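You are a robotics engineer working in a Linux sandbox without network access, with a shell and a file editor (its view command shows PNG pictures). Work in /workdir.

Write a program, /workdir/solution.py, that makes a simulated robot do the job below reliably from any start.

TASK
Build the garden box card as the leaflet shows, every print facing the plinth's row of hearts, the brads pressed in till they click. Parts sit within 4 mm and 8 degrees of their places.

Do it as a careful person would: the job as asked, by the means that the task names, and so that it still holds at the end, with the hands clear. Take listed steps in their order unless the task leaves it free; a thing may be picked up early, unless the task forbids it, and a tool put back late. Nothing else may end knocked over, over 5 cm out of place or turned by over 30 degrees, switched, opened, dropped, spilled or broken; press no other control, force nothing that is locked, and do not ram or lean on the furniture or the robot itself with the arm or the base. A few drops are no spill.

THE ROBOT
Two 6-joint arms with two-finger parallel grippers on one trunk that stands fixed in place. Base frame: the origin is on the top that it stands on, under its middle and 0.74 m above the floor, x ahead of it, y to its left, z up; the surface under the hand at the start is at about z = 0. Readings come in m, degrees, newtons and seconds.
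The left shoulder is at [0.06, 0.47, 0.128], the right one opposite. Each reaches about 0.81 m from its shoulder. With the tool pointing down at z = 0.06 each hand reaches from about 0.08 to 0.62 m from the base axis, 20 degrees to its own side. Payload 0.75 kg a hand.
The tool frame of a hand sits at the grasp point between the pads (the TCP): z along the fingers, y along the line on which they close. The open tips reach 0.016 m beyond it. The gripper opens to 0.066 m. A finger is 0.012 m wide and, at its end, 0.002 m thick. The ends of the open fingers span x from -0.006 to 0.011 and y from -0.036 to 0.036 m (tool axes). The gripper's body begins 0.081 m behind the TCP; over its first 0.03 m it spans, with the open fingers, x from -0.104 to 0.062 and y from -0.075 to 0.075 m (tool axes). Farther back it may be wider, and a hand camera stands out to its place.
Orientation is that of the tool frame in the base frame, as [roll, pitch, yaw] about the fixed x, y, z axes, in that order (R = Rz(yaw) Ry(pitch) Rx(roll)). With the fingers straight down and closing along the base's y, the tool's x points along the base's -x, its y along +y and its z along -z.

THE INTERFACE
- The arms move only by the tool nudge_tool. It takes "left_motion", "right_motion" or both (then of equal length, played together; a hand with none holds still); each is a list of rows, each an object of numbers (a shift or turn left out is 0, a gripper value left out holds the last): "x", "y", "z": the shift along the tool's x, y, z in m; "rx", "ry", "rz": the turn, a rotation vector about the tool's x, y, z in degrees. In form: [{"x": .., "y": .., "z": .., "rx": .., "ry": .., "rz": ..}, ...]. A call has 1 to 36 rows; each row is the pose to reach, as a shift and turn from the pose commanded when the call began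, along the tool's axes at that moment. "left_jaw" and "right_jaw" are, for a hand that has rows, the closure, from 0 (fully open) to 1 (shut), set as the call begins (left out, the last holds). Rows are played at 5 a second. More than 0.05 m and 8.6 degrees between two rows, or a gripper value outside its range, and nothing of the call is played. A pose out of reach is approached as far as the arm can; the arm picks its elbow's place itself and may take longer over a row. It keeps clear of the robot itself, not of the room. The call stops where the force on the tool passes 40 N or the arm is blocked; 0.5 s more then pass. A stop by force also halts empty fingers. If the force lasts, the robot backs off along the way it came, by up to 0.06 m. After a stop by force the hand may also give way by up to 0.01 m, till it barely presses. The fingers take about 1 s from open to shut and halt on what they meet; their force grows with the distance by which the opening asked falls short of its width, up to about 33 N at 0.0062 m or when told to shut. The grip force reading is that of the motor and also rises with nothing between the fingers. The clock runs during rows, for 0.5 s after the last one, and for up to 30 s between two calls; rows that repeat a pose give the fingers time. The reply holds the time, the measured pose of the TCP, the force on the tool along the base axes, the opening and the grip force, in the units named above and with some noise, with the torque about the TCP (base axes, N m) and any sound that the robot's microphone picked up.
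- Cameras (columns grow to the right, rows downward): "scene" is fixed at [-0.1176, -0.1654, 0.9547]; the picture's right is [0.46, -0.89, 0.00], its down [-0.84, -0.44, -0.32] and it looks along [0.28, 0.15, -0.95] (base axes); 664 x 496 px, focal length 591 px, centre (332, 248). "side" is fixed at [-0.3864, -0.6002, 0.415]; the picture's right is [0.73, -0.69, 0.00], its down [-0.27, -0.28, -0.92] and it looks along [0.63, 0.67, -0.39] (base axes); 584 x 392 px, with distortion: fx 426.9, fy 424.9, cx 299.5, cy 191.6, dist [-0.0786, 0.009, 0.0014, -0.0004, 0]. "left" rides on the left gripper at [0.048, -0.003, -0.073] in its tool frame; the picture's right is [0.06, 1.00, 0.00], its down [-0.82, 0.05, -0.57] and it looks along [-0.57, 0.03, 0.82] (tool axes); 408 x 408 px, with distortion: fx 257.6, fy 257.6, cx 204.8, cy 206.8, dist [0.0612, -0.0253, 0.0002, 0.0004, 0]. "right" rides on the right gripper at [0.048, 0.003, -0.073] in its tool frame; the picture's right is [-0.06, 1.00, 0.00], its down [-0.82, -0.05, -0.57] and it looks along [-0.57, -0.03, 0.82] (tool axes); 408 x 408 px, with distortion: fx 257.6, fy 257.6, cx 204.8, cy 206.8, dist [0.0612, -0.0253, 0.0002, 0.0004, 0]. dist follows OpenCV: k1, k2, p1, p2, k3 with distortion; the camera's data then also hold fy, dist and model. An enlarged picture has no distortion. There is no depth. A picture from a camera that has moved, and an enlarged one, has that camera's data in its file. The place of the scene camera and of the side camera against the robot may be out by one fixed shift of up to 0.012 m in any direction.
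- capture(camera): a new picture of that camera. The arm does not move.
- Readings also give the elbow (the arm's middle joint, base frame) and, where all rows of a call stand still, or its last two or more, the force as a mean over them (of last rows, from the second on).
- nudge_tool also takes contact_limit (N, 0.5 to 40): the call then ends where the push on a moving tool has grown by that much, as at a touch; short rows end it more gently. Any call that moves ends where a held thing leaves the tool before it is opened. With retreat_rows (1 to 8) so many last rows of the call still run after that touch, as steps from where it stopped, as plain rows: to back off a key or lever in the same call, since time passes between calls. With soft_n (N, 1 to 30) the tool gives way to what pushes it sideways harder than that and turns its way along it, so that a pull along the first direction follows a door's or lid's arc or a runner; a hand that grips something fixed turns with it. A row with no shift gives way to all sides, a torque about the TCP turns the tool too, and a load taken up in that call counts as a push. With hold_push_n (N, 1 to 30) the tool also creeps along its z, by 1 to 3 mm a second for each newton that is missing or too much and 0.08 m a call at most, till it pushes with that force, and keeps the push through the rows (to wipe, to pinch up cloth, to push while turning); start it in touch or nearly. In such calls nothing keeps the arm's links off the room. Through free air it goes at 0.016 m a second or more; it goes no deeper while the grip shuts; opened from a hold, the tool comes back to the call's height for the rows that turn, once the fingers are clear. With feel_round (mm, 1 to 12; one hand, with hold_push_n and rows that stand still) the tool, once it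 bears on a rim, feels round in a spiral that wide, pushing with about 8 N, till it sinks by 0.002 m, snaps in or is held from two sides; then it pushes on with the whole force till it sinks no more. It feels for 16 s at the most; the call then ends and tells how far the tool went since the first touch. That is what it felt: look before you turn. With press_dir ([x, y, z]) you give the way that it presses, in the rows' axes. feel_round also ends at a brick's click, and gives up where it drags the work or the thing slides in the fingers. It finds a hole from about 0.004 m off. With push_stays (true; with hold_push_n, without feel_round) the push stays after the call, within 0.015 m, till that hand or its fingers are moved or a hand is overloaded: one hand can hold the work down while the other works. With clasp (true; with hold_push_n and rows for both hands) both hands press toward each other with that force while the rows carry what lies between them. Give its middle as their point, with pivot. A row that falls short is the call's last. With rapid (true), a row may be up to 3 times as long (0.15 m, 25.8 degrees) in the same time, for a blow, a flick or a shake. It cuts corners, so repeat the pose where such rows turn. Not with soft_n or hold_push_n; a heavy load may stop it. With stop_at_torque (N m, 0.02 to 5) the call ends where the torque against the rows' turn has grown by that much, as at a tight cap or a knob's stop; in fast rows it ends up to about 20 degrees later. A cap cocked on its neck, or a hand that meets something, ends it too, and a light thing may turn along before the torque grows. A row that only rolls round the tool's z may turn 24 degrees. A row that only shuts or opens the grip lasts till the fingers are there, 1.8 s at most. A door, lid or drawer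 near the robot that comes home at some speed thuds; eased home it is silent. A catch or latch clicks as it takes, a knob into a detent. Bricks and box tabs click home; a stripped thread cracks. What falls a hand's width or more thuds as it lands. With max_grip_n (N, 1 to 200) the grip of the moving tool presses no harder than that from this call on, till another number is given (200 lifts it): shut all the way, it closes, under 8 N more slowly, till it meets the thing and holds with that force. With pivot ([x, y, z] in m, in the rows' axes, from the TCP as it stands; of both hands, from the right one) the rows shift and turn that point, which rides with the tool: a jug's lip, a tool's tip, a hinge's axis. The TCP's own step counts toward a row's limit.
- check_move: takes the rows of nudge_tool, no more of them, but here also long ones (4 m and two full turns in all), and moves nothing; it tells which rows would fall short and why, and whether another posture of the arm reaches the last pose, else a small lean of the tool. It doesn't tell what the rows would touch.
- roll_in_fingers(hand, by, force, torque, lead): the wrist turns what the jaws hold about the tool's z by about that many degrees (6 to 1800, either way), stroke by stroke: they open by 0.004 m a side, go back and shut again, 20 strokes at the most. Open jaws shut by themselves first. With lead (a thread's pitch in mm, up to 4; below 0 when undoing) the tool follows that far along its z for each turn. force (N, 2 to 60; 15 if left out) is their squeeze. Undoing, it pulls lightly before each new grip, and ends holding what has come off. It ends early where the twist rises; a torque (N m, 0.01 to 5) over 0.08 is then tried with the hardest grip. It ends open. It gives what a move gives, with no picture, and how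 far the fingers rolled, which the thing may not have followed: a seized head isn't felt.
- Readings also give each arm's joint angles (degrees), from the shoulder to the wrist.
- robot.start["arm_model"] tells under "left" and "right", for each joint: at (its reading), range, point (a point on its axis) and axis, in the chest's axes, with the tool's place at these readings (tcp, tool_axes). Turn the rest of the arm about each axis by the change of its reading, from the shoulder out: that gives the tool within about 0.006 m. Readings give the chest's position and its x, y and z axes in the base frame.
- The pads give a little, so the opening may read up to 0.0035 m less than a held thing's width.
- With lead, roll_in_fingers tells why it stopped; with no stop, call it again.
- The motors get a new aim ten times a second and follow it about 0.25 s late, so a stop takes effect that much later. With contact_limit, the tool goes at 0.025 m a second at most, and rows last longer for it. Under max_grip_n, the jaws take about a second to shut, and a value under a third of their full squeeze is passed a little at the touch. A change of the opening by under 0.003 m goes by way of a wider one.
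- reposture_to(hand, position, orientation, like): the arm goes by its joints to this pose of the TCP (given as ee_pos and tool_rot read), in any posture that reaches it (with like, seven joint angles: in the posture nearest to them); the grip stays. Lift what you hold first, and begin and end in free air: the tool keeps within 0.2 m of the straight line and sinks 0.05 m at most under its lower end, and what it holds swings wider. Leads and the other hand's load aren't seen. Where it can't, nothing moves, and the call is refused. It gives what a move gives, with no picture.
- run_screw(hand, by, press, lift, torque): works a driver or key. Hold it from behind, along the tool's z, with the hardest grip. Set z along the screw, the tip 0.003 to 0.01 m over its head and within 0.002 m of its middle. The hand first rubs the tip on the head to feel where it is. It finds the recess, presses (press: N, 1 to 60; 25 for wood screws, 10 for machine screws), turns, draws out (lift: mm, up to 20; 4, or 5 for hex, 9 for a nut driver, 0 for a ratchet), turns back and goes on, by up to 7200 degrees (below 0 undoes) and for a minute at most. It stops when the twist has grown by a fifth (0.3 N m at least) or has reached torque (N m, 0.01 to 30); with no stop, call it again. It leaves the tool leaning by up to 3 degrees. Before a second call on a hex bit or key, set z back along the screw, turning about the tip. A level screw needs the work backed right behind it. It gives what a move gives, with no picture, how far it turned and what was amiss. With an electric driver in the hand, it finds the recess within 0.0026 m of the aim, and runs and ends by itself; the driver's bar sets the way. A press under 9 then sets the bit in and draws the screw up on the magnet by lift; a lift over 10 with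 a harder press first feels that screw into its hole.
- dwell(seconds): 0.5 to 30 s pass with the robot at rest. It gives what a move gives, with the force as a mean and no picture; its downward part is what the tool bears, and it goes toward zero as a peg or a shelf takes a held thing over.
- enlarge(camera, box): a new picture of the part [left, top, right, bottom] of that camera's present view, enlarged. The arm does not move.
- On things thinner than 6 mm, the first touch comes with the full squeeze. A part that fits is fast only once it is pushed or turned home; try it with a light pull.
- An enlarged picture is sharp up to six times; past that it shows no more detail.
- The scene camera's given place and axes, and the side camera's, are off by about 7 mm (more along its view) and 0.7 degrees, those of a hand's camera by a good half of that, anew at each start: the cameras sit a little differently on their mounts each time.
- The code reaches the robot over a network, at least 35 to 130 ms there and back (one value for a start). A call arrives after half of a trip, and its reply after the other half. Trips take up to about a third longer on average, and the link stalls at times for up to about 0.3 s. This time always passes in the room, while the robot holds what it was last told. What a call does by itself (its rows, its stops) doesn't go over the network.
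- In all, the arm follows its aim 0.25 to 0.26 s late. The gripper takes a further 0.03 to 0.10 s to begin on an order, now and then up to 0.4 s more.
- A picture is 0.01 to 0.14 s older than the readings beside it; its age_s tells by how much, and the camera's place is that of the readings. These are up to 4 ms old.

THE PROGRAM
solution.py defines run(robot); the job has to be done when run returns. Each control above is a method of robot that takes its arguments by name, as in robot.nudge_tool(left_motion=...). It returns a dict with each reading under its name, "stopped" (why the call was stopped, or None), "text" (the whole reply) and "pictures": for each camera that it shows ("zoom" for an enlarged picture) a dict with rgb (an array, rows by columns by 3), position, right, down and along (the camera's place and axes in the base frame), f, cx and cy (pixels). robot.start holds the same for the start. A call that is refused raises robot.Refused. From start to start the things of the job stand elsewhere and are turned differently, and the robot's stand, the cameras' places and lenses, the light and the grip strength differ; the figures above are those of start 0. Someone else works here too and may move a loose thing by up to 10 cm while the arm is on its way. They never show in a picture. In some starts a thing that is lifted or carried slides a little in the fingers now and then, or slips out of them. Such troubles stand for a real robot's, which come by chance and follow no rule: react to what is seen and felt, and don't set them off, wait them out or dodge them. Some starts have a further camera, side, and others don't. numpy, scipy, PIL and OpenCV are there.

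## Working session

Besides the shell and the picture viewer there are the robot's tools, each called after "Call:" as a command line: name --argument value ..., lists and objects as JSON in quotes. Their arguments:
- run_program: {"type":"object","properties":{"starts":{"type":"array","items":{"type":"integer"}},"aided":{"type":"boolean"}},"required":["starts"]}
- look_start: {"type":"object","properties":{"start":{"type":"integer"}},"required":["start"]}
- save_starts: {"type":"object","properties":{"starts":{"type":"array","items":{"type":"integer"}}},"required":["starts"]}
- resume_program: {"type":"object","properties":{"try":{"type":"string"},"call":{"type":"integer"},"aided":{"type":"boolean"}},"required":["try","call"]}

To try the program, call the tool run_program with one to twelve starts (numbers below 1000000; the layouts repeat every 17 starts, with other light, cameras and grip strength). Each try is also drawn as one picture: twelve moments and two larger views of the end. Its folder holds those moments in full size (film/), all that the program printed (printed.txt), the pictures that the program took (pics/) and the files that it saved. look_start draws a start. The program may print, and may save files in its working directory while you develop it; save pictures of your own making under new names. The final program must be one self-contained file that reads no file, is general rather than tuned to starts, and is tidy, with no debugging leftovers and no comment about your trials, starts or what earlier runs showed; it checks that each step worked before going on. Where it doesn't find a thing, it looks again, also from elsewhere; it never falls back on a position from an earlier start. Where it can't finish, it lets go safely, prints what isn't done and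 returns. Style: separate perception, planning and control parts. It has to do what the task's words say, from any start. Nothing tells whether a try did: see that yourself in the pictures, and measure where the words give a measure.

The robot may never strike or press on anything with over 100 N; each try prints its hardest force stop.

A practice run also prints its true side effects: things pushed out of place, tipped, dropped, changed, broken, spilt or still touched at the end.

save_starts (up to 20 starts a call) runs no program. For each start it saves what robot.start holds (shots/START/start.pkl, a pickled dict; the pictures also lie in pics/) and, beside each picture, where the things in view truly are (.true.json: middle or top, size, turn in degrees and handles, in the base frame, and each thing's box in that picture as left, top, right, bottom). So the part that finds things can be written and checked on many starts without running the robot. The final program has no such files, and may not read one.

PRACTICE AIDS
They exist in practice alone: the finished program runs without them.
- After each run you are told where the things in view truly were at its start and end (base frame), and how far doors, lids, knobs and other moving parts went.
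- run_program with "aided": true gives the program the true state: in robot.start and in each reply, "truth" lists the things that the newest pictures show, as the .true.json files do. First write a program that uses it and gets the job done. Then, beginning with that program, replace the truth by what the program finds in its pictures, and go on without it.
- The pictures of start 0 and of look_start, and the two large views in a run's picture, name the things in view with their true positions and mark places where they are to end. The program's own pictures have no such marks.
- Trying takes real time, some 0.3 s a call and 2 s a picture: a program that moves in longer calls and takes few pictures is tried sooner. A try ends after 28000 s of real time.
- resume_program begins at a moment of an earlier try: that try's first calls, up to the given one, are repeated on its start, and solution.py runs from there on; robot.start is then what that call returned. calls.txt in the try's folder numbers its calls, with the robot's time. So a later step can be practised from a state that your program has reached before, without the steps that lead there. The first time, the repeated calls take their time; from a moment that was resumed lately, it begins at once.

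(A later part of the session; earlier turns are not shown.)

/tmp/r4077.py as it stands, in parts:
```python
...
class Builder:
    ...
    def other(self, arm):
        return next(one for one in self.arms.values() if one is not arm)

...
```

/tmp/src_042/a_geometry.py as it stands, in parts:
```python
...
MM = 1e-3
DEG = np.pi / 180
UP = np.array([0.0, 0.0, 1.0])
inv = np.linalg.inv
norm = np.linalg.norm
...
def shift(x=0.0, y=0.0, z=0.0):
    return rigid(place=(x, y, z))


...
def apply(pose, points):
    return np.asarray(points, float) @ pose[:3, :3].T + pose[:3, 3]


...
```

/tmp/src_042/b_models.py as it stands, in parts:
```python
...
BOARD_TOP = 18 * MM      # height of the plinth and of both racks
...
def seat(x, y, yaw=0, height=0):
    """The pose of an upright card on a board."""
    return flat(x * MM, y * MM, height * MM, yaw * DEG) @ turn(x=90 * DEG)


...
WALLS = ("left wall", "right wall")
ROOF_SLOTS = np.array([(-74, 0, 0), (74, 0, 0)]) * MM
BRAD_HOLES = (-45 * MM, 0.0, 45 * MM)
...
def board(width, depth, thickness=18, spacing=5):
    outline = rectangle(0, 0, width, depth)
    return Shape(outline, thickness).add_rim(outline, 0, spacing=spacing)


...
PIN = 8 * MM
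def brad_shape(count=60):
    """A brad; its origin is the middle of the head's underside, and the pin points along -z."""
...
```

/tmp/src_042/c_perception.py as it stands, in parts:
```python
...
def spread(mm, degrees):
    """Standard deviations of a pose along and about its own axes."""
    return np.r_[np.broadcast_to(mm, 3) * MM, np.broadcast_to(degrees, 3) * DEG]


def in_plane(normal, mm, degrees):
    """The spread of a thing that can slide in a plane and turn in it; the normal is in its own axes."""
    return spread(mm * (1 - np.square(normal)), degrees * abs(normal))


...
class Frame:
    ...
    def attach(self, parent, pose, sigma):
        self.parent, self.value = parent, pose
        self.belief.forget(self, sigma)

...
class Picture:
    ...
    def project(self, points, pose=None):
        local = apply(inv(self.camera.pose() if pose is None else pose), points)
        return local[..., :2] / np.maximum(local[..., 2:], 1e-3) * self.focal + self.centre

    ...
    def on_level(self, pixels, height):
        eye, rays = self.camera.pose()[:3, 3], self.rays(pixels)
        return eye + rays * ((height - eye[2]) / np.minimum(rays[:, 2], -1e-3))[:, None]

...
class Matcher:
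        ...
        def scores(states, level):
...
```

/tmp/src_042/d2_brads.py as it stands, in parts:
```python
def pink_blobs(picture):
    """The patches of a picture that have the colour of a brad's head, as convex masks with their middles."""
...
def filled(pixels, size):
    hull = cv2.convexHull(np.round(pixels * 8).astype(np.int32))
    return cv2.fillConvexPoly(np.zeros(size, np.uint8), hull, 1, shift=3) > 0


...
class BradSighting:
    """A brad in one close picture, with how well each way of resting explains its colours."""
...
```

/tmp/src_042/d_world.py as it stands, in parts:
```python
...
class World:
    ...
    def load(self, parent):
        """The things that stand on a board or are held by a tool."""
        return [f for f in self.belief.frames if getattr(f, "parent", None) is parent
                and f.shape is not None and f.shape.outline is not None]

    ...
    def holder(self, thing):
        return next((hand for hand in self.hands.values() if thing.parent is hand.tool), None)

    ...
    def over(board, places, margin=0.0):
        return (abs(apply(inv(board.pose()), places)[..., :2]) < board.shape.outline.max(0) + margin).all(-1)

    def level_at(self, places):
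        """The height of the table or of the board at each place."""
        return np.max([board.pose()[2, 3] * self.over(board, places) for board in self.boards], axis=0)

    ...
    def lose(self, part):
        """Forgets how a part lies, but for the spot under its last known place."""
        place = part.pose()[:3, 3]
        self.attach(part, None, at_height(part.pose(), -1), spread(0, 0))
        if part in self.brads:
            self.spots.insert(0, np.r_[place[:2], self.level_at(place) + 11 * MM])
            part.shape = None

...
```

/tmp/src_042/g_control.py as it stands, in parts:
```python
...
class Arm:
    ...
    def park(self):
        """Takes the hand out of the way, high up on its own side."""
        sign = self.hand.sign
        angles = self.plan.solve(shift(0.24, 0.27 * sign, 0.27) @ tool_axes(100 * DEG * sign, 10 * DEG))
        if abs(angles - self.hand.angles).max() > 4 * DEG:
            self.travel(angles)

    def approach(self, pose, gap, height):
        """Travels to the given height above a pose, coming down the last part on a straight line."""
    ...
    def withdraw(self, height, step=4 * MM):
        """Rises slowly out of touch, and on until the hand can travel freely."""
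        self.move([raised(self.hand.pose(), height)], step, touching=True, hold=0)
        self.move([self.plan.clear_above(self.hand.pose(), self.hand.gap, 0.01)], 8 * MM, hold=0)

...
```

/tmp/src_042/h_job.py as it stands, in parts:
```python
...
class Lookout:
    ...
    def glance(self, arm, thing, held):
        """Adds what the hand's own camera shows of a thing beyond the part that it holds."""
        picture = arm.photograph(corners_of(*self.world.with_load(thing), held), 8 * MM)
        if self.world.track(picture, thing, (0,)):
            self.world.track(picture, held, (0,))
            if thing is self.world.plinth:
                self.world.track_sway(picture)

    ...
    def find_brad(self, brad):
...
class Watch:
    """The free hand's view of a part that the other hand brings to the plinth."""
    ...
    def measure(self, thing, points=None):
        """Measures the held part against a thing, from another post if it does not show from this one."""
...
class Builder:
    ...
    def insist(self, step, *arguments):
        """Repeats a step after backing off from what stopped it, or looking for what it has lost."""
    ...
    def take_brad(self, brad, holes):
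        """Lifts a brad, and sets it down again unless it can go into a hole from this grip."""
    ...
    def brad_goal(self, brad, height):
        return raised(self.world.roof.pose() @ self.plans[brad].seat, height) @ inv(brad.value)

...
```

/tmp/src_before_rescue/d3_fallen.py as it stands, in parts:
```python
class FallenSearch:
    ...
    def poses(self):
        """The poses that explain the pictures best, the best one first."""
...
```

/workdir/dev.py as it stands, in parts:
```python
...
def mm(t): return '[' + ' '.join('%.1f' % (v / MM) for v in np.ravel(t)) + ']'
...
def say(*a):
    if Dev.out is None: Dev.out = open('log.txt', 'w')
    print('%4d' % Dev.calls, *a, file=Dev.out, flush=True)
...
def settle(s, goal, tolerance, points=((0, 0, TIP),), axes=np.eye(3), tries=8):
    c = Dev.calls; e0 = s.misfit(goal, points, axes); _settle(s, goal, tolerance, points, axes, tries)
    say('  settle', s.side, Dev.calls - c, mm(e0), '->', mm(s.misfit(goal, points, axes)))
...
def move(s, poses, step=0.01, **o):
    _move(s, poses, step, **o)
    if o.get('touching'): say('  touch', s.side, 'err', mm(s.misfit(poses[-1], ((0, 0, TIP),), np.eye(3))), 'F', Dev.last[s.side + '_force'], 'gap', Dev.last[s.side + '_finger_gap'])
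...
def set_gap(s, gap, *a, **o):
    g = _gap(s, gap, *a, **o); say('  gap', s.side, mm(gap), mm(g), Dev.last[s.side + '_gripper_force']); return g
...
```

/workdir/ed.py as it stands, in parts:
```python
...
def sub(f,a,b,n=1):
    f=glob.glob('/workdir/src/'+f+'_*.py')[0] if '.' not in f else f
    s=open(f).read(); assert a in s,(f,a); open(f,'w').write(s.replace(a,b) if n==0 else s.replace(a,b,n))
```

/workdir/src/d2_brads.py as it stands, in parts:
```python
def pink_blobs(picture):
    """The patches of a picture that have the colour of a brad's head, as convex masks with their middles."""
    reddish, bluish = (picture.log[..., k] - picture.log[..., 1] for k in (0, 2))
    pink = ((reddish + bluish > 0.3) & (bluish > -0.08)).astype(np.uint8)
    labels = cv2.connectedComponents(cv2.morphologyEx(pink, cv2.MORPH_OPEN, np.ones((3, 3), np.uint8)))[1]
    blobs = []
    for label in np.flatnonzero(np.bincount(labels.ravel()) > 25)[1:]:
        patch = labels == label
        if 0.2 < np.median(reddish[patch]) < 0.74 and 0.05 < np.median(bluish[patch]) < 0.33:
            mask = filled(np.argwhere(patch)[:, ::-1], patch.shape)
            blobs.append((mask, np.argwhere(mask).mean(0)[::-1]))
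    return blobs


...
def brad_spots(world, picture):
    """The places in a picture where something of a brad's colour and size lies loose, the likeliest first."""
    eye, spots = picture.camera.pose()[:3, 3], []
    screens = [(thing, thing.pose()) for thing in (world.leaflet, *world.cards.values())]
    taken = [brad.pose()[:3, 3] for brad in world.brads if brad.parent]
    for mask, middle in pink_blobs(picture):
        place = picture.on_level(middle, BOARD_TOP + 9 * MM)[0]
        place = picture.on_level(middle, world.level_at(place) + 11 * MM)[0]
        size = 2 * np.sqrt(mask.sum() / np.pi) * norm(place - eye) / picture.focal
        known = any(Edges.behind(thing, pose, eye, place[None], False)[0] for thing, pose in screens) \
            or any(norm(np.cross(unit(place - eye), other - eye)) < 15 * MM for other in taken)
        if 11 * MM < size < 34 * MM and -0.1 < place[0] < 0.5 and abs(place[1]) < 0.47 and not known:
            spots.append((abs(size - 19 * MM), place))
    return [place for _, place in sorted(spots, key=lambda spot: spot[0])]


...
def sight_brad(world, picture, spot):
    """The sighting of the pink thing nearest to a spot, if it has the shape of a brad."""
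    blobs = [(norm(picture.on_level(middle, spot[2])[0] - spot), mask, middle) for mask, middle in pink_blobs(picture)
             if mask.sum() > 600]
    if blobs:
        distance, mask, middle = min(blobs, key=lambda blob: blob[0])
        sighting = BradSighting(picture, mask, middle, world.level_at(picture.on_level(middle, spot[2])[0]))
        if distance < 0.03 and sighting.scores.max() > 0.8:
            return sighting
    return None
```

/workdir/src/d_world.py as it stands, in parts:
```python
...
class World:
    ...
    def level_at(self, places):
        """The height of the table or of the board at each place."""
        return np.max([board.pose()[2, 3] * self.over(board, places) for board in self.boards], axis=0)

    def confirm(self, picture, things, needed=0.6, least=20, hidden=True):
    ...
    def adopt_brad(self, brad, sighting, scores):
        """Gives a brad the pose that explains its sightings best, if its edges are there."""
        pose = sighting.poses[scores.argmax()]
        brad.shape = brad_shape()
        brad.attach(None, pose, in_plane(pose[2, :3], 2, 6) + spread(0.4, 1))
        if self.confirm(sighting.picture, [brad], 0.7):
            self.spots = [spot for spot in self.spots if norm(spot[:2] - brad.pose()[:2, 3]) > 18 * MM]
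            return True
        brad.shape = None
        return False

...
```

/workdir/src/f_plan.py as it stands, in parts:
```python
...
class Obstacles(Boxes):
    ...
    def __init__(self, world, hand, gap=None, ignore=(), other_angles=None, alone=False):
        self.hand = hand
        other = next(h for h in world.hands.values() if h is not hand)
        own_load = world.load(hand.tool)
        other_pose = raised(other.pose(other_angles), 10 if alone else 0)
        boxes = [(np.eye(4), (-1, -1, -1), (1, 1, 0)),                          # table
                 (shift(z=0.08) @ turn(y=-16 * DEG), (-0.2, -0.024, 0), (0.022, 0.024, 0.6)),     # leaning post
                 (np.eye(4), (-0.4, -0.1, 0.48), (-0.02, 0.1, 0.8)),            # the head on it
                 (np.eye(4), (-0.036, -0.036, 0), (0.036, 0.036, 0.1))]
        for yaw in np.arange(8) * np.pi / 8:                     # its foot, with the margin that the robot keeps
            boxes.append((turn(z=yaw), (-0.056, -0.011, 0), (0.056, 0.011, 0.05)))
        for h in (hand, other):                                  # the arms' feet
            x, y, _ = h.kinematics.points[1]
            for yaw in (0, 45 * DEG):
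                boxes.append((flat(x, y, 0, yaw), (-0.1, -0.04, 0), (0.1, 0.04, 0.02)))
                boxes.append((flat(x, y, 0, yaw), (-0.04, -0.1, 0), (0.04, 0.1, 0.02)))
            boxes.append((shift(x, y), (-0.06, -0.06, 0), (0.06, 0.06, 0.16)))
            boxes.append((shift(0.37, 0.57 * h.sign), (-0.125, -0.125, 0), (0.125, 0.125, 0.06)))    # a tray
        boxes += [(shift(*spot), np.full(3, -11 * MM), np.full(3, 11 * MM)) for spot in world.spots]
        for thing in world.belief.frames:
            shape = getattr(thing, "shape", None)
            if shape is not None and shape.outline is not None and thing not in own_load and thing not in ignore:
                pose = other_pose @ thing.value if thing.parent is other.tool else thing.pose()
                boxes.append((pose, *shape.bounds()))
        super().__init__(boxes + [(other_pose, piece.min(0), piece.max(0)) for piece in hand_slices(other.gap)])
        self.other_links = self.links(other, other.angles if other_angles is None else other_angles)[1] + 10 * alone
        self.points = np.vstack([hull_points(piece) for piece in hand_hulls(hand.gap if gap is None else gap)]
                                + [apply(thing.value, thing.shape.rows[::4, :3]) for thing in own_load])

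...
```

View /workdir/v/a.png

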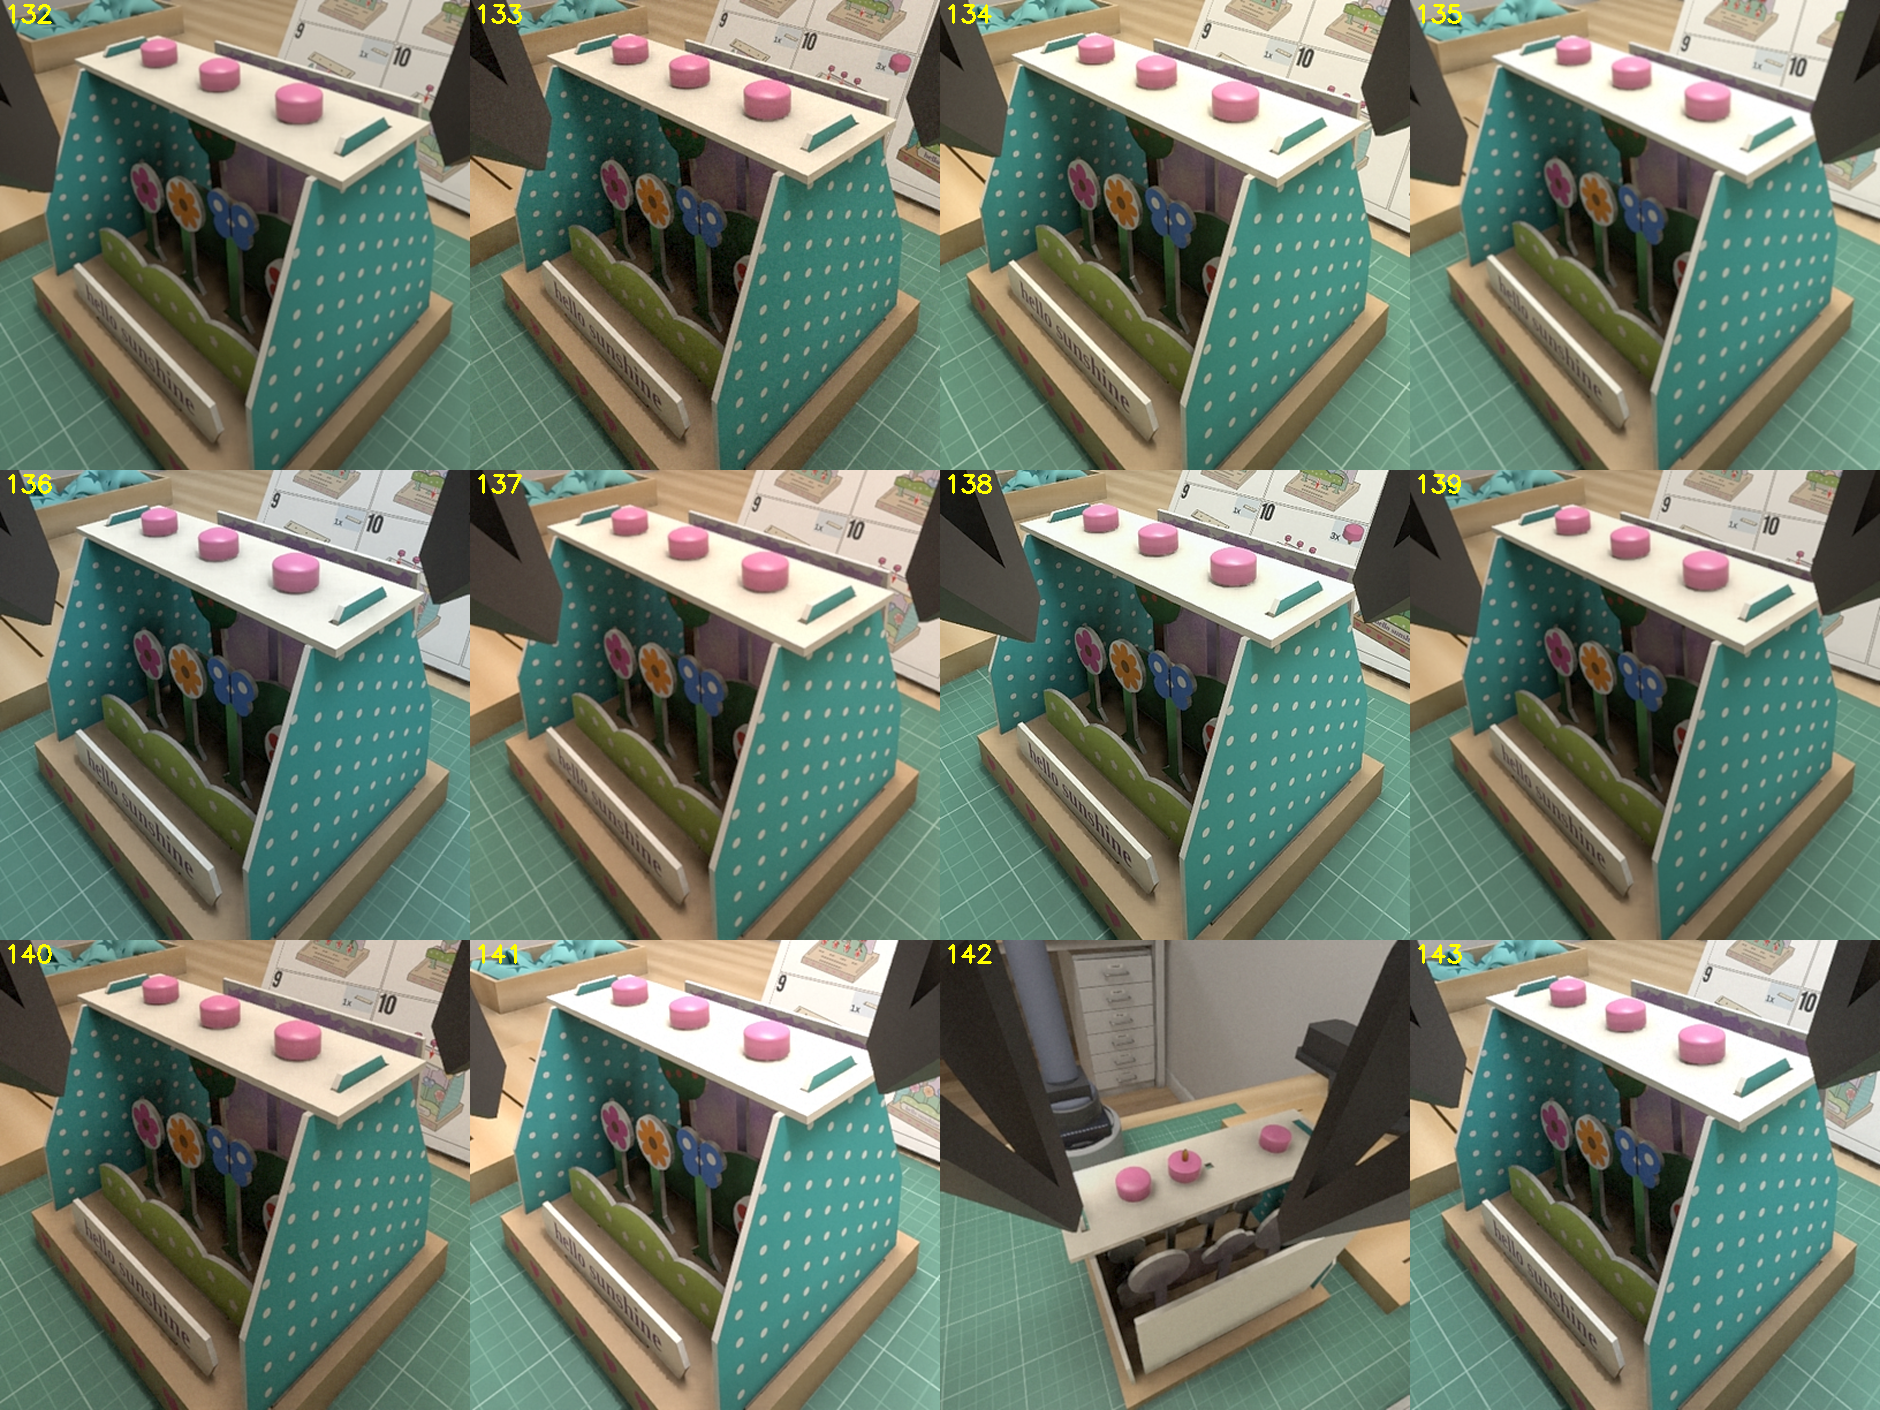

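```bash
cd /workdir; cat > e5.py <<'EOF'
from ed import sub
sub('d','''        """The height of the table or of the board at each place."""
        return np.max([board.pose()[2, 3] * self.over(board, places) for board in self.boards], axis=0)
''','''        """The height of what lies under each place: the table, a board, or the roof on its walls."""
        levels = [board.pose()[2, 3] * self.over(board, places) for board in self.boards]
        if self.roof.parent is self.plinth:
            top = self.roof.pose()[2, 3]
            levels.append(top * self.over(self.roof, places) * (places[..., 2] > top))
        return np.max(levels, axis=0)
''')
sub('d','''        pose = sighting.poses[scores.argmax()]
        brad.shape = brad_shape()
        brad.attach(None, pose, in_plane(pose[2, :3], 2, 6) + spread(0.4, 1))
''','''        pose = sighting.poses[scores.argmax()]
        sigma = in_plane(pose[2, :3], 2, 6) + spread(0.4, 1)
        if sighting.level > ALOFT and pose[2, 2] > 0.99:        # upright on the roof, it stands loose in a hole
            holes = [self.roof.pose() @ shift(x, 0, 3 * MM) for x in BRAD_HOLES]
            pose, sigma = min(holes, key=lambda hole: norm((hole - pose)[:3, 3])), spread((0.7, 0.7, 2), (4, 4, 0))
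        brad.shape = brad_shape()
        brad.attach(None, pose, sigma)
''')
sub('b','''ROOF_SLOTS = ''','''ALOFT = 0.1              # a loose brad above this height is on the roof
ROOF_SLOTS = ''')
sub('d2','''def pink_blobs(picture):
    """The patches of a picture that have the colour of a brad's head, as convex masks with their middles."""
''','''def pink_blobs(world, picture):
    """The patches that have the colour of a brad's head and are no seated brad, as convex masks with their middles."""
''')
sub('d2','''    labels = cv2.connectedComponents(''','''    for brad in world.load(world.roof):
        head = apply(brad.pose(), BradSighting.HEAD_POINTS * 1.15 - 0.7 * MM * UP)
        if apply(inv(picture.camera.pose()), head)[:, 2].min() > 0.02:
            pink[filled(picture.project(head), pink.shape)] = 0
    labels = cv2.connectedComponents(''')
sub('d2','''    for mask, middle in pink_blobs(picture):
        place = picture.on_level(middle, BOARD_TOP + 9 * MM)[0]
        place = picture.on_level(middle, world.level_at(place) + 11 * MM)[0]
''','''    for mask, middle in pink_blobs(world, picture):
        high, low = (world.level_at(picture.on_level(middle, top + 9 * MM)[0])
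                     for top in (world.roof.pose()[2, 3], BOARD_TOP))
        place = picture.on_level(middle, (high if high > ALOFT else low) + 11 * MM)[0]
''')
sub('d2','''    blobs = [(norm(picture.on_level(middle, spot[2])[0] - spot), mask, middle) for mask, middle in pink_blobs(picture)
             if mask.sum() > 600]
''','''    blobs = [(norm(picture.on_level(middle, spot[2])[0] - spot), mask, middle)
             for mask, middle in pink_blobs(world, picture) if mask.sum() > 600]
''')
sub('f','''np.full(3, 11 * MM)) for spot in world.spots]
''','''np.full(3, 11 * MM)) for spot in world.spots if spot[2] < ALOFT]
''')
EOF
PYTHONPATH=. python3 e5.py; sed -n 155,166p src/b_models.py; grep -n "pink_blobs\|level_at" src/*.py dev.py | cut -c1-150
cat > /tmp/drill.py <<'EOF'
RESUME=('/workdir/runs/034_start90','ck_brad_3.pkl','drop0')
def STEPS(B):
    W=B.world;brad=W.brads[2]
    def hold():
        holes=[x for x in BRAD_HOLES if all(abs(o.value[0,3]-x)>.01 for o in W.load(W.roof))]
        for _ in range(5):
            if W.holder(brad): return
            B.lookout.find_brad(brad);B.take_brad(brad,holes)
    def drop(dx,dy,h,forget):
        B.insist(hold);arm=B.arms[B.plans[brad].side];arm.other.park()
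        goal=shift(dx,dy,0)@B.brad_goal(brad,h);arm.approach(goal,None,.015);B.lookout.glance(arm,W.roof,brad)
        goal=shift(dx,dy,0)@B.brad_goal(brad,h);arm.settle(goal,(1,1,1));say('DROP',mm(brad.pose()[:3,3]))
        arm.set_gap(.04);W.lose(brad);arm.withdraw(.02)
        if forget: W.spots=[]
    def inhole():
        B.insist(hold);arm=B.arms[B.plans[brad].side];seat=B.plans[brad].seat
        watch=Watch(B.lookout,arm,brad,[B.brad_goal(brad,0),B.brad_goal(brad,.04)],apply(W.roof.pose(),seat[:3,3]),-130*DEG*arm.hand.sign,24*DEG,.2)
        arm.approach(B.brad_goal(brad,PIN),None,.015);B.lookout.glance(arm,W.roof,brad)
        for _ in range(2):
            arm.move([B.brad_goal(brad,PIN+4*MM)],3*MM,touching=True);watch.measure(W.roof)
        arm.settle(B.brad_goal(brad,PIN+1*MM),(.4,.4,1.),apply(brad.value,[-PIN*UP]));arm.move([B.brad_goal(brad,6*MM)],1*MM,touching=True)
        say('DROP hole',mm(brad.pose()[:3,3]));arm.set_gap(.03);W.lose(brad);arm.withdraw(.02)
    yield 'drop0',lambda:drop(0,-.02*np.sign(1),.012,False)
    yield 'drop1',lambda:drop(.003,-.012,.024,True)
    yield 'inhole',inhole
    yield 'finish',lambda:B.insist(B.build_brad,brad)
    yield 'check',lambda:B.insist(B.check_all)
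EOF
./mk.sh "$(cat /tmp/drill.py)"; grep "== brad 3" -A40 runs/041_start90/log.txt | grep -E "bradplan|offset" | head -3
```

```text
    "right": {"red flower": seat(-78, 50, 0, 2), "butterfly": seat(-26, 50, 0, 2),
              "pink flower": seat(26, 50, 0, 2), "orange flower": seat(78, 50, 0, 2),
              "sun": seat(-70, 104, 0, 2), "tree": seat(0, 104, 0, 2), "cloud": seat(70, 104, 0, 2)},
}
ROOF_ON_RACK = shift(0, -36 * MM, 13 * MM)
ROOF_ON_WALLS = shift(z=111 * MM)
WALLS = ("left wall", "right wall")
ALOFT = 0.1              # a loose brad above this height is on the roof
ROOF_SLOTS = np.array([(-74, 0, 0), (74, 0, 0)]) * MM
BRAD_HOLES = (-45 * MM, 0.0, 45 * MM)


src/d2_brads.py:1:def pink_blobs(world, picture):
src/d2_brads.py:29:    for mask, middle in pink_blobs(world, picture):
src/d2_brads.py:30:        high, low = (world.level_at(picture.on_level(middle, top + 9 * MM)[0])
src/d2_brads.py:82:             for mask, middle in pink_blobs(world, picture) if mask.sum() > 600]
src/d2_brads.py:85:        sighting = BradSighting(picture, mask, middle, world.level_at(picture.on_level(middle, spot[2])[0]))
src/d3_fallen.py:62:        places[:, 2] = (self.world.level_at(points) - points[..., 2]).max(1) + 1 * MM
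src/d_world.py:152:    def level_at(self, places):
src/d_world.py:256:            self.spots.insert(0, np.r_[place[:2], self.level_at(place) + 11 * MM])
src/d_world.py:263:        height = self.level_at(middle) + np.ptp(part.shape.heights) / 2
src/f3_brads.py:143:        ground = shift(*middle[:2], self.world.level_at(middle))
src/f3_brads.py:164:            levels = [world.level_at(corner) for corner in place + around]
src/f4_rescue.py:64:        if tool[2, 2] > -0.5 or tips[2] < planner.world.level_at(tips) - 2.5 * MM:
 641   bradplan right grip [ 0.57 -0.   -0.82] [ 0. -1.  0.] at [195.2 -429.2 7.2] axis [-0. -0.  1.] hole -45 spin 119 0.7s
 666   offset roof [-0.4 -1.1 -0.1 0.2 -0.1 -0.3]
 670   offset roof [-0.0 -1.0 -0.2 0.2 -0.1 -0.2]
```

```bash
cd /workdir; cat /tmp/drill.py; diff -r /tmp/src_042 src; ls runs | tail -5; wc -l /tmp/final_042.py solution.py
```

```text
RESUME=('/workdir/runs/034_start90','ck_brad_3.pkl','drop0')
def STEPS(B):
    W=B.world;brad=W.brads[2]
    def hold():
        holes=[x for x in BRAD_HOLES if all(abs(o.value[0,3]-x)>.01 for o in W.load(W.roof))]
        for _ in range(5):
            if W.holder(brad): return
            B.lookout.find_brad(brad);B.take_brad(brad,holes)
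    def drop(dx,dy,h,forget):
        B.insist(hold);arm=B.arms[B.plans[brad].side];arm.other.park()
        goal=shift(dx,dy,0)@B.brad_goal(brad,h);arm.approach(goal,None,.015);B.lookout.glance(arm,W.roof,brad)
        goal=shift(dx,dy,0)@B.brad_goal(brad,h);arm.settle(goal,(1,1,1));say('DROP',mm(brad.pose()[:3,3]))
        arm.set_gap(.04);W.lose(brad);arm.withdraw(.02)
        if forget: W.spots=[]
    def inhole():
        B.insist(hold);arm=B.arms[B.plans[brad].side];seat=B.plans[brad].seat
        watch=Watch(B.lookout,arm,brad,[B.brad_goal(brad,0),B.brad_goal(brad,.04)],apply(W.roof.pose(),seat[:3,3]),-130*DEG*arm.hand.sign,24*DEG,.2)
        arm.approach(B.brad_goal(brad,PIN),None,.015);B.lookout.glance(arm,W.roof,brad)
        for _ in range(2):
            arm.move([B.brad_goal(brad,PIN+4*MM)],3*MM,touching=True);watch.measure(W.roof)
        arm.settle(B.brad_goal(brad,PIN+1*MM),(.4,.4,1.),apply(brad.value,[-PIN*UP]));arm.move([B.brad_goal(brad,6*MM)],1*MM,touching=True)
        say('DROP hole',mm(brad.pose()[:3,3]));arm.set_gap(.03);W.lose(brad);arm.withdraw(.02)
    yield 'drop0',lambda:drop(0,-.02*np.sign(1),.012,False)
    yield 'drop1',lambda:drop(.003,-.012,.024,True)
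    yield 'inhole',inhole
    yield 'finish',lambda:B.insist(B.build_brad,brad)
    yield 'check',lambda:B.insist(B.check_all)
diff -r /tmp/src_042/b_models.py src/b_models.py
161a162
> ALOFT = 0.1              # a loose brad above this height is on the roof
diff -r /tmp/src_042/d2_brads.py src/d2_brads.py
1,2c1,2
< def pink_blobs(picture):
<     """The patches of a picture that have the colour of a brad's head, as convex masks with their middles."""
---
> def pink_blobs(world, picture):
>     """The patches that have the colour of a brad's head and are no seated brad, as convex masks with their middles."""
4a5,8
>     for brad in world.load(world.roof):
>         head = apply(brad.pose(), BradSighting.HEAD_POINTS * 1.15 - 0.7 * MM * UP)
>         if apply(inv(picture.camera.pose()), head)[:, 2].min() > 0.02:
>             pink[filled(picture.project(head), pink.shape)] = 0
25,27c29,32
<     for mask, middle in pink_blobs(picture):
<         place = picture.on_level(middle, BOARD_TOP + 9 * MM)[0]
<         place = picture.on_level(middle, world.level_at(place) + 11 * MM)[0]
---
>     for mask, middle in pink_blobs(world, picture):
>         high, low = (world.level_at(picture.on_level(middle, top + 9 * MM)[0])
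>                      for top in (world.roof.pose()[2, 3], BOARD_TOP))
>         place = picture.on_level(middle, (high if high > ALOFT else low) + 11 * MM)[0]
76,77c81,82
<     blobs = [(norm(picture.on_level(middle, spot[2])[0] - spot), mask, middle) for mask, middle in pink_blobs(picture)
<              if mask.sum() > 600]
---
>     blobs = [(norm(picture.on_level(middle, spot[2])[0] - spot), mask, middle)
>              for mask, middle in pink_blobs(world, picture) if mask.sum() > 600]
diff -r /tmp/src_042/d_world.py src/d_world.py
153,154c153,158
<         """The height of the table or of the board at each place."""
<         return np.max([board.pose()[2, 3] * self.over(board, places) for board in self.boards], axis=0)
---
>         """The height of what lies under each place: the table, a board, or the roof on its walls."""
>         levels = [board.pose()[2, 3] * self.over(board, places) for board in self.boards]
>         if self.roof.parent is self.plinth:
>             top = self.roof.pose()[2, 3]
>             levels.append(top * self.over(self.roof, places) * (places[..., 2] > top))
>         return np.max(levels, axis=0)
234a239,242
>         sigma = in_plane(pose[2, :3], 2, 6) + spread(0.4, 1)
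>         if sighting.level > ALOFT and pose[2, 2] > 0.99:        # upright on the roof, it stands loose in a hole
>             holes = [self.roof.pose() @ shift(x, 0, 3 * MM) for x in BRAD_HOLES]
>             pose, sigma = min(holes, key=lambda hole: norm((hole - pose)[:3, 3])), spread((0.7, 0.7, 2), (4, 4, 0))
236c244
<         brad.attach(None, pose, in_plane(pose[2, :3], 2, 6) + spread(0.4, 1))
---
>         brad.attach(None, pose, sigma)
diff -r /tmp/src_042/f_plan.py src/f_plan.py
55c55
<         boxes += [(shift(*spot), np.full(3, -11 * MM), np.full(3, 11 * MM)) for spot in world.spots]
---
>         boxes += [(shift(*spot), np.full(3, -11 * MM), np.full(3, 11 * MM)) for spot in world.spots if spot[2] < ALOFT]
042_start139
042_start140
042_start141
042_start142
042_start143
  2894 /tmp/final_042.py
  3091 solution.py
  5985 total
```

Call:
resume_program --try "034_start90" --call 636

```text
start 90: the program ran to its end; ended at 1282 s after 136 calls; force stops 0; side effects: none; picture: runs/043_start90/film.png
truly, at the start (base frame, m): slotted plinth middle [0.149, 0.048, 0.009], turned -74.0 degrees; sky panel middle [0.17, 0.265, 0.065], turned -90.0 degrees; tree cut-out middle [0.244, -0.263, 0.057], turned -89.0 degrees; cloud cut-out middle [0.245, -0.333, 0.058], turned -89.0 degrees; sun cut-out middle [0.243, -0.193, 0.062], turned -89.0 degrees; hill strip middle [0.129, 0.265, 0.038], turned -90.0 degrees; pink flower cut-out middle [0.191, -0.29, 0.041], turned -89.0 degrees; orange flower cut-out middle [0.191, -0.342, 0.044], turned -89.0 degrees; butterfly cut-out middle [0.19, -0.238, 0.047], turned -89.0 degrees; red flower cut-out middle [0.189, -0.186, 0.039], turned -89.0 degrees; meadow strip middle [0.087,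 0.265, 0.028], turned -90.0 degrees; hello banner middle [0.045, 0.265, 0.022], turned -90.0 degrees; dotted side wall middle [0.213, 0.265, 0.071], turned -90.0 degrees; dotted side wall middle [0.255, 0.265, 0.071], turned -90.0 degrees; roof strip middle [0.104, -0.265, 0.03], turned -89.0 degrees; pink brad middle [0.298, -0.195, 0.009], turned -168.0 degrees
truly, at the end (base frame, m): slotted plinth middle [0.18, 0.059, 0.009], turned -91.0 degrees; sky panel middle [0.235, 0.058, 0.063], turned -91.0 degrees; tree cut-out middle [0.212, 0.102, 0.055], turned -91.0 degrees; cloud cut-out middle [0.213, 0.059, 0.056], turned -91.0 degrees; sun cut-out middle [0.212, 0.014, 0.06], turned -91.0 degrees; hill strip middle [0.191, 0.059, 0.036], turned -91.0 degrees; pink flower cut-out middle [0.17, 0.11, 0.039], turned -91.0 degrees; orange flower cut-out middle [0.17, 0.076, 0.042], turned -91.0 degrees; butterfly cut-out middle [0.169, 0.043, 0.045], turned -91.0 degrees; red flower cut-out middle [0.168, 0.009, 0.037], turned -91.0 degrees; meadow strip middle [0.147, 0.06, 0.026], turned -91.0 degrees; hello banner middle [0.125, 0.061, 0.02], turned -91.0 degrees; dotted side wall middle [0.181, 0.133, 0.069], turned 179.0 degrees; dotted side wall middle [0.178, -0.015, 0.069], turned 179.0 degrees; roof strip middle [0.18, 0.059, 0.128], turned -91.0 degrees; pink brad middle [0.18, 0.059, 0.131], turned -53.0 degrees
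end 772 1282 445
```

```bash
cd /workdir; ls runs/043_start90; cat runs/043_start90/printed.txt | tail -20; grep -nE "DROP|sight|bradplan|SOUND|LOST|Traceback|STEP|Trouble|insist" runs/043_start90/log.txt | cut -c1-220 | head -100
```

```text
b639.png
b641.png
b665.png
b668.png
b691.png
b694.png
b729.png
b732.png
calls.txt
ck_check.pkl
ck_drop0.pkl
ck_drop1.pkl
ck_end.pkl
ck_finish.pkl
ck_inhole.pkl
film
film.png
joints.pkl
log.txt
o001.jpg
o002.jpg
o003.jpg
o004.jpg
o005.jpg
o006.jpg
o007.jpg
o008.jpg
o009.jpg
o010.jpg
o011.jpg
o012.jpg
o013.jpg
o014.jpg
o015.jpg
o016.jpg
o017.jpg
o018.jpg
o019.jpg
o020.jpg
o021.jpg
o022.jpg
o023.jpg
o024.jpg
o025.jpg
o026.jpg
o027.jpg
o028.jpg
o029.jpg
o030.jpg
o031.jpg
o032.jpg
o033.jpg
o034.jpg
o035.jpg
o036.jpg
o037.jpg
o038.jpg
o039.jpg
o040.jpg
o041.jpg
o042.jpg
o043.jpg
o044.jpg
o045.jpg
o046.jpg
o047.jpg
o048.jpg
o049.jpg
o050.jpg
o051.jpg
o052.jpg
o053.jpg
o054.jpg
o055.jpg
o056.jpg
o057.jpg
o058.jpg
pics
printed.txt
s001.pkl
s002.pkl
s003.pkl
s004.pkl
s005.pkl
s006.pkl
s007.pkl
s008.pkl
s009.pkl
s010.pkl
s011.pkl
s012.pkl
s013.pkl
s014.pkl
s015.pkl
s016.pkl
s017.pkl
s018.pkl
s019.pkl
s020.pkl
s021.pkl
s022.pkl
s023.pkl
s024.pkl
s025.pkl
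s026.pkl
s027.pkl
s028.pkl
s029.pkl
s030.pkl
s031.pkl
s032.pkl
s033.pkl
s034.pkl
s035.pkl
s036.pkl
s037.pkl
s038.pkl
s039.pkl
s040.pkl
s041.pkl
s042.pkl
s043.pkl
s044.pkl
s045.pkl
s046.pkl
s047.pkl
s048.pkl
s049.pkl
s050.pkl
s051.pkl
s052.pkl
s053.pkl
s054.pkl
s055.pkl
s056.pkl
s057.pkl
s058.pkl
solution.py
start.pkl
end 772 1282 445
2: 639   sight right [183.2 -429.4 11.0] {0: (0, 0.964), 44: (70, 0.932), 90: (120, 0.883), 180: (0, 0.842)}
3: 641   sight right [183.2 -429.4 11.0] {0: (0, 0.96), 44: (260, 0.93), 180: (0, 0.865), 90: (240, 0.79)}
5: 641   bradplan right grip [ 0.57 -0.   -0.82] [ 0. -1.  0.] at [195.2 -429.2 7.1] axis [-0. -0.  1.] hole -45 spin 119 0.5s
15: 658 DROP [182.3 83.6 140.4]
21: 665   sight left [183.4 83.2 139.7] {44: (50, 0.967), 0: (0, 0.937), 90: (80, 0.892), 180: (0, 0.868)}
23: 668   sight left [183.4 83.2 139.7] {44: (40, 1.011), 90: (200, 0.913), 0: (0, 0.803), 180: (0, 0.763)}
25: 668   bradplan left grip [ 0.42 -0.   -0.91] [ 0. -1.  0.] at [185.9 85.5 133.9] axis [0.54 0.45 0.71] hole -45 spin 0 0.0s
35: 683 DROP [185.1 92.5 152.4]
42: 691   sight left [177.7 94.1 139.6] {44: (160, 0.986), 90: (20, 0.919), 0: (0, 0.856), 180: (0, 0.809)}
44: 694   sight left [177.7 94.1 139.6] {44: (160, 0.972), 0: (0, 0.932), 90: (150, 0.924), 180: (0, 0.888)}
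46: 694   bradplan left grip [ 0.42 -0.   -0.91] [ 0. -1.  0.] at [181.7 94.3 134.1] axis [-0.66  0.19  0.73] hole -45 spin 0 0.0s
67: 722 DROP hole [182.0 104.3 133.9]
73: 729   sight left [181.4 104.8 139.6] {44: (70, 0.943), 0: (0, 0.939), 180: (0, 0.891), 90: (60, 0.889)}
75: 732   sight left [181.4 104.8 139.6] {0: (0, 0.941), 44: (160, 0.941), 90: (150, 0.893), 180: (0, 0.89)}
77: 732   bradplan left grip [ 0. -0. -1.] [ 0. -1.  0.] at [182.9 104.2 129.6] axis [-0.04  0.    1.  ] hole -45 spin 59 0.1s
97: 760 SOUND heard: snap
```

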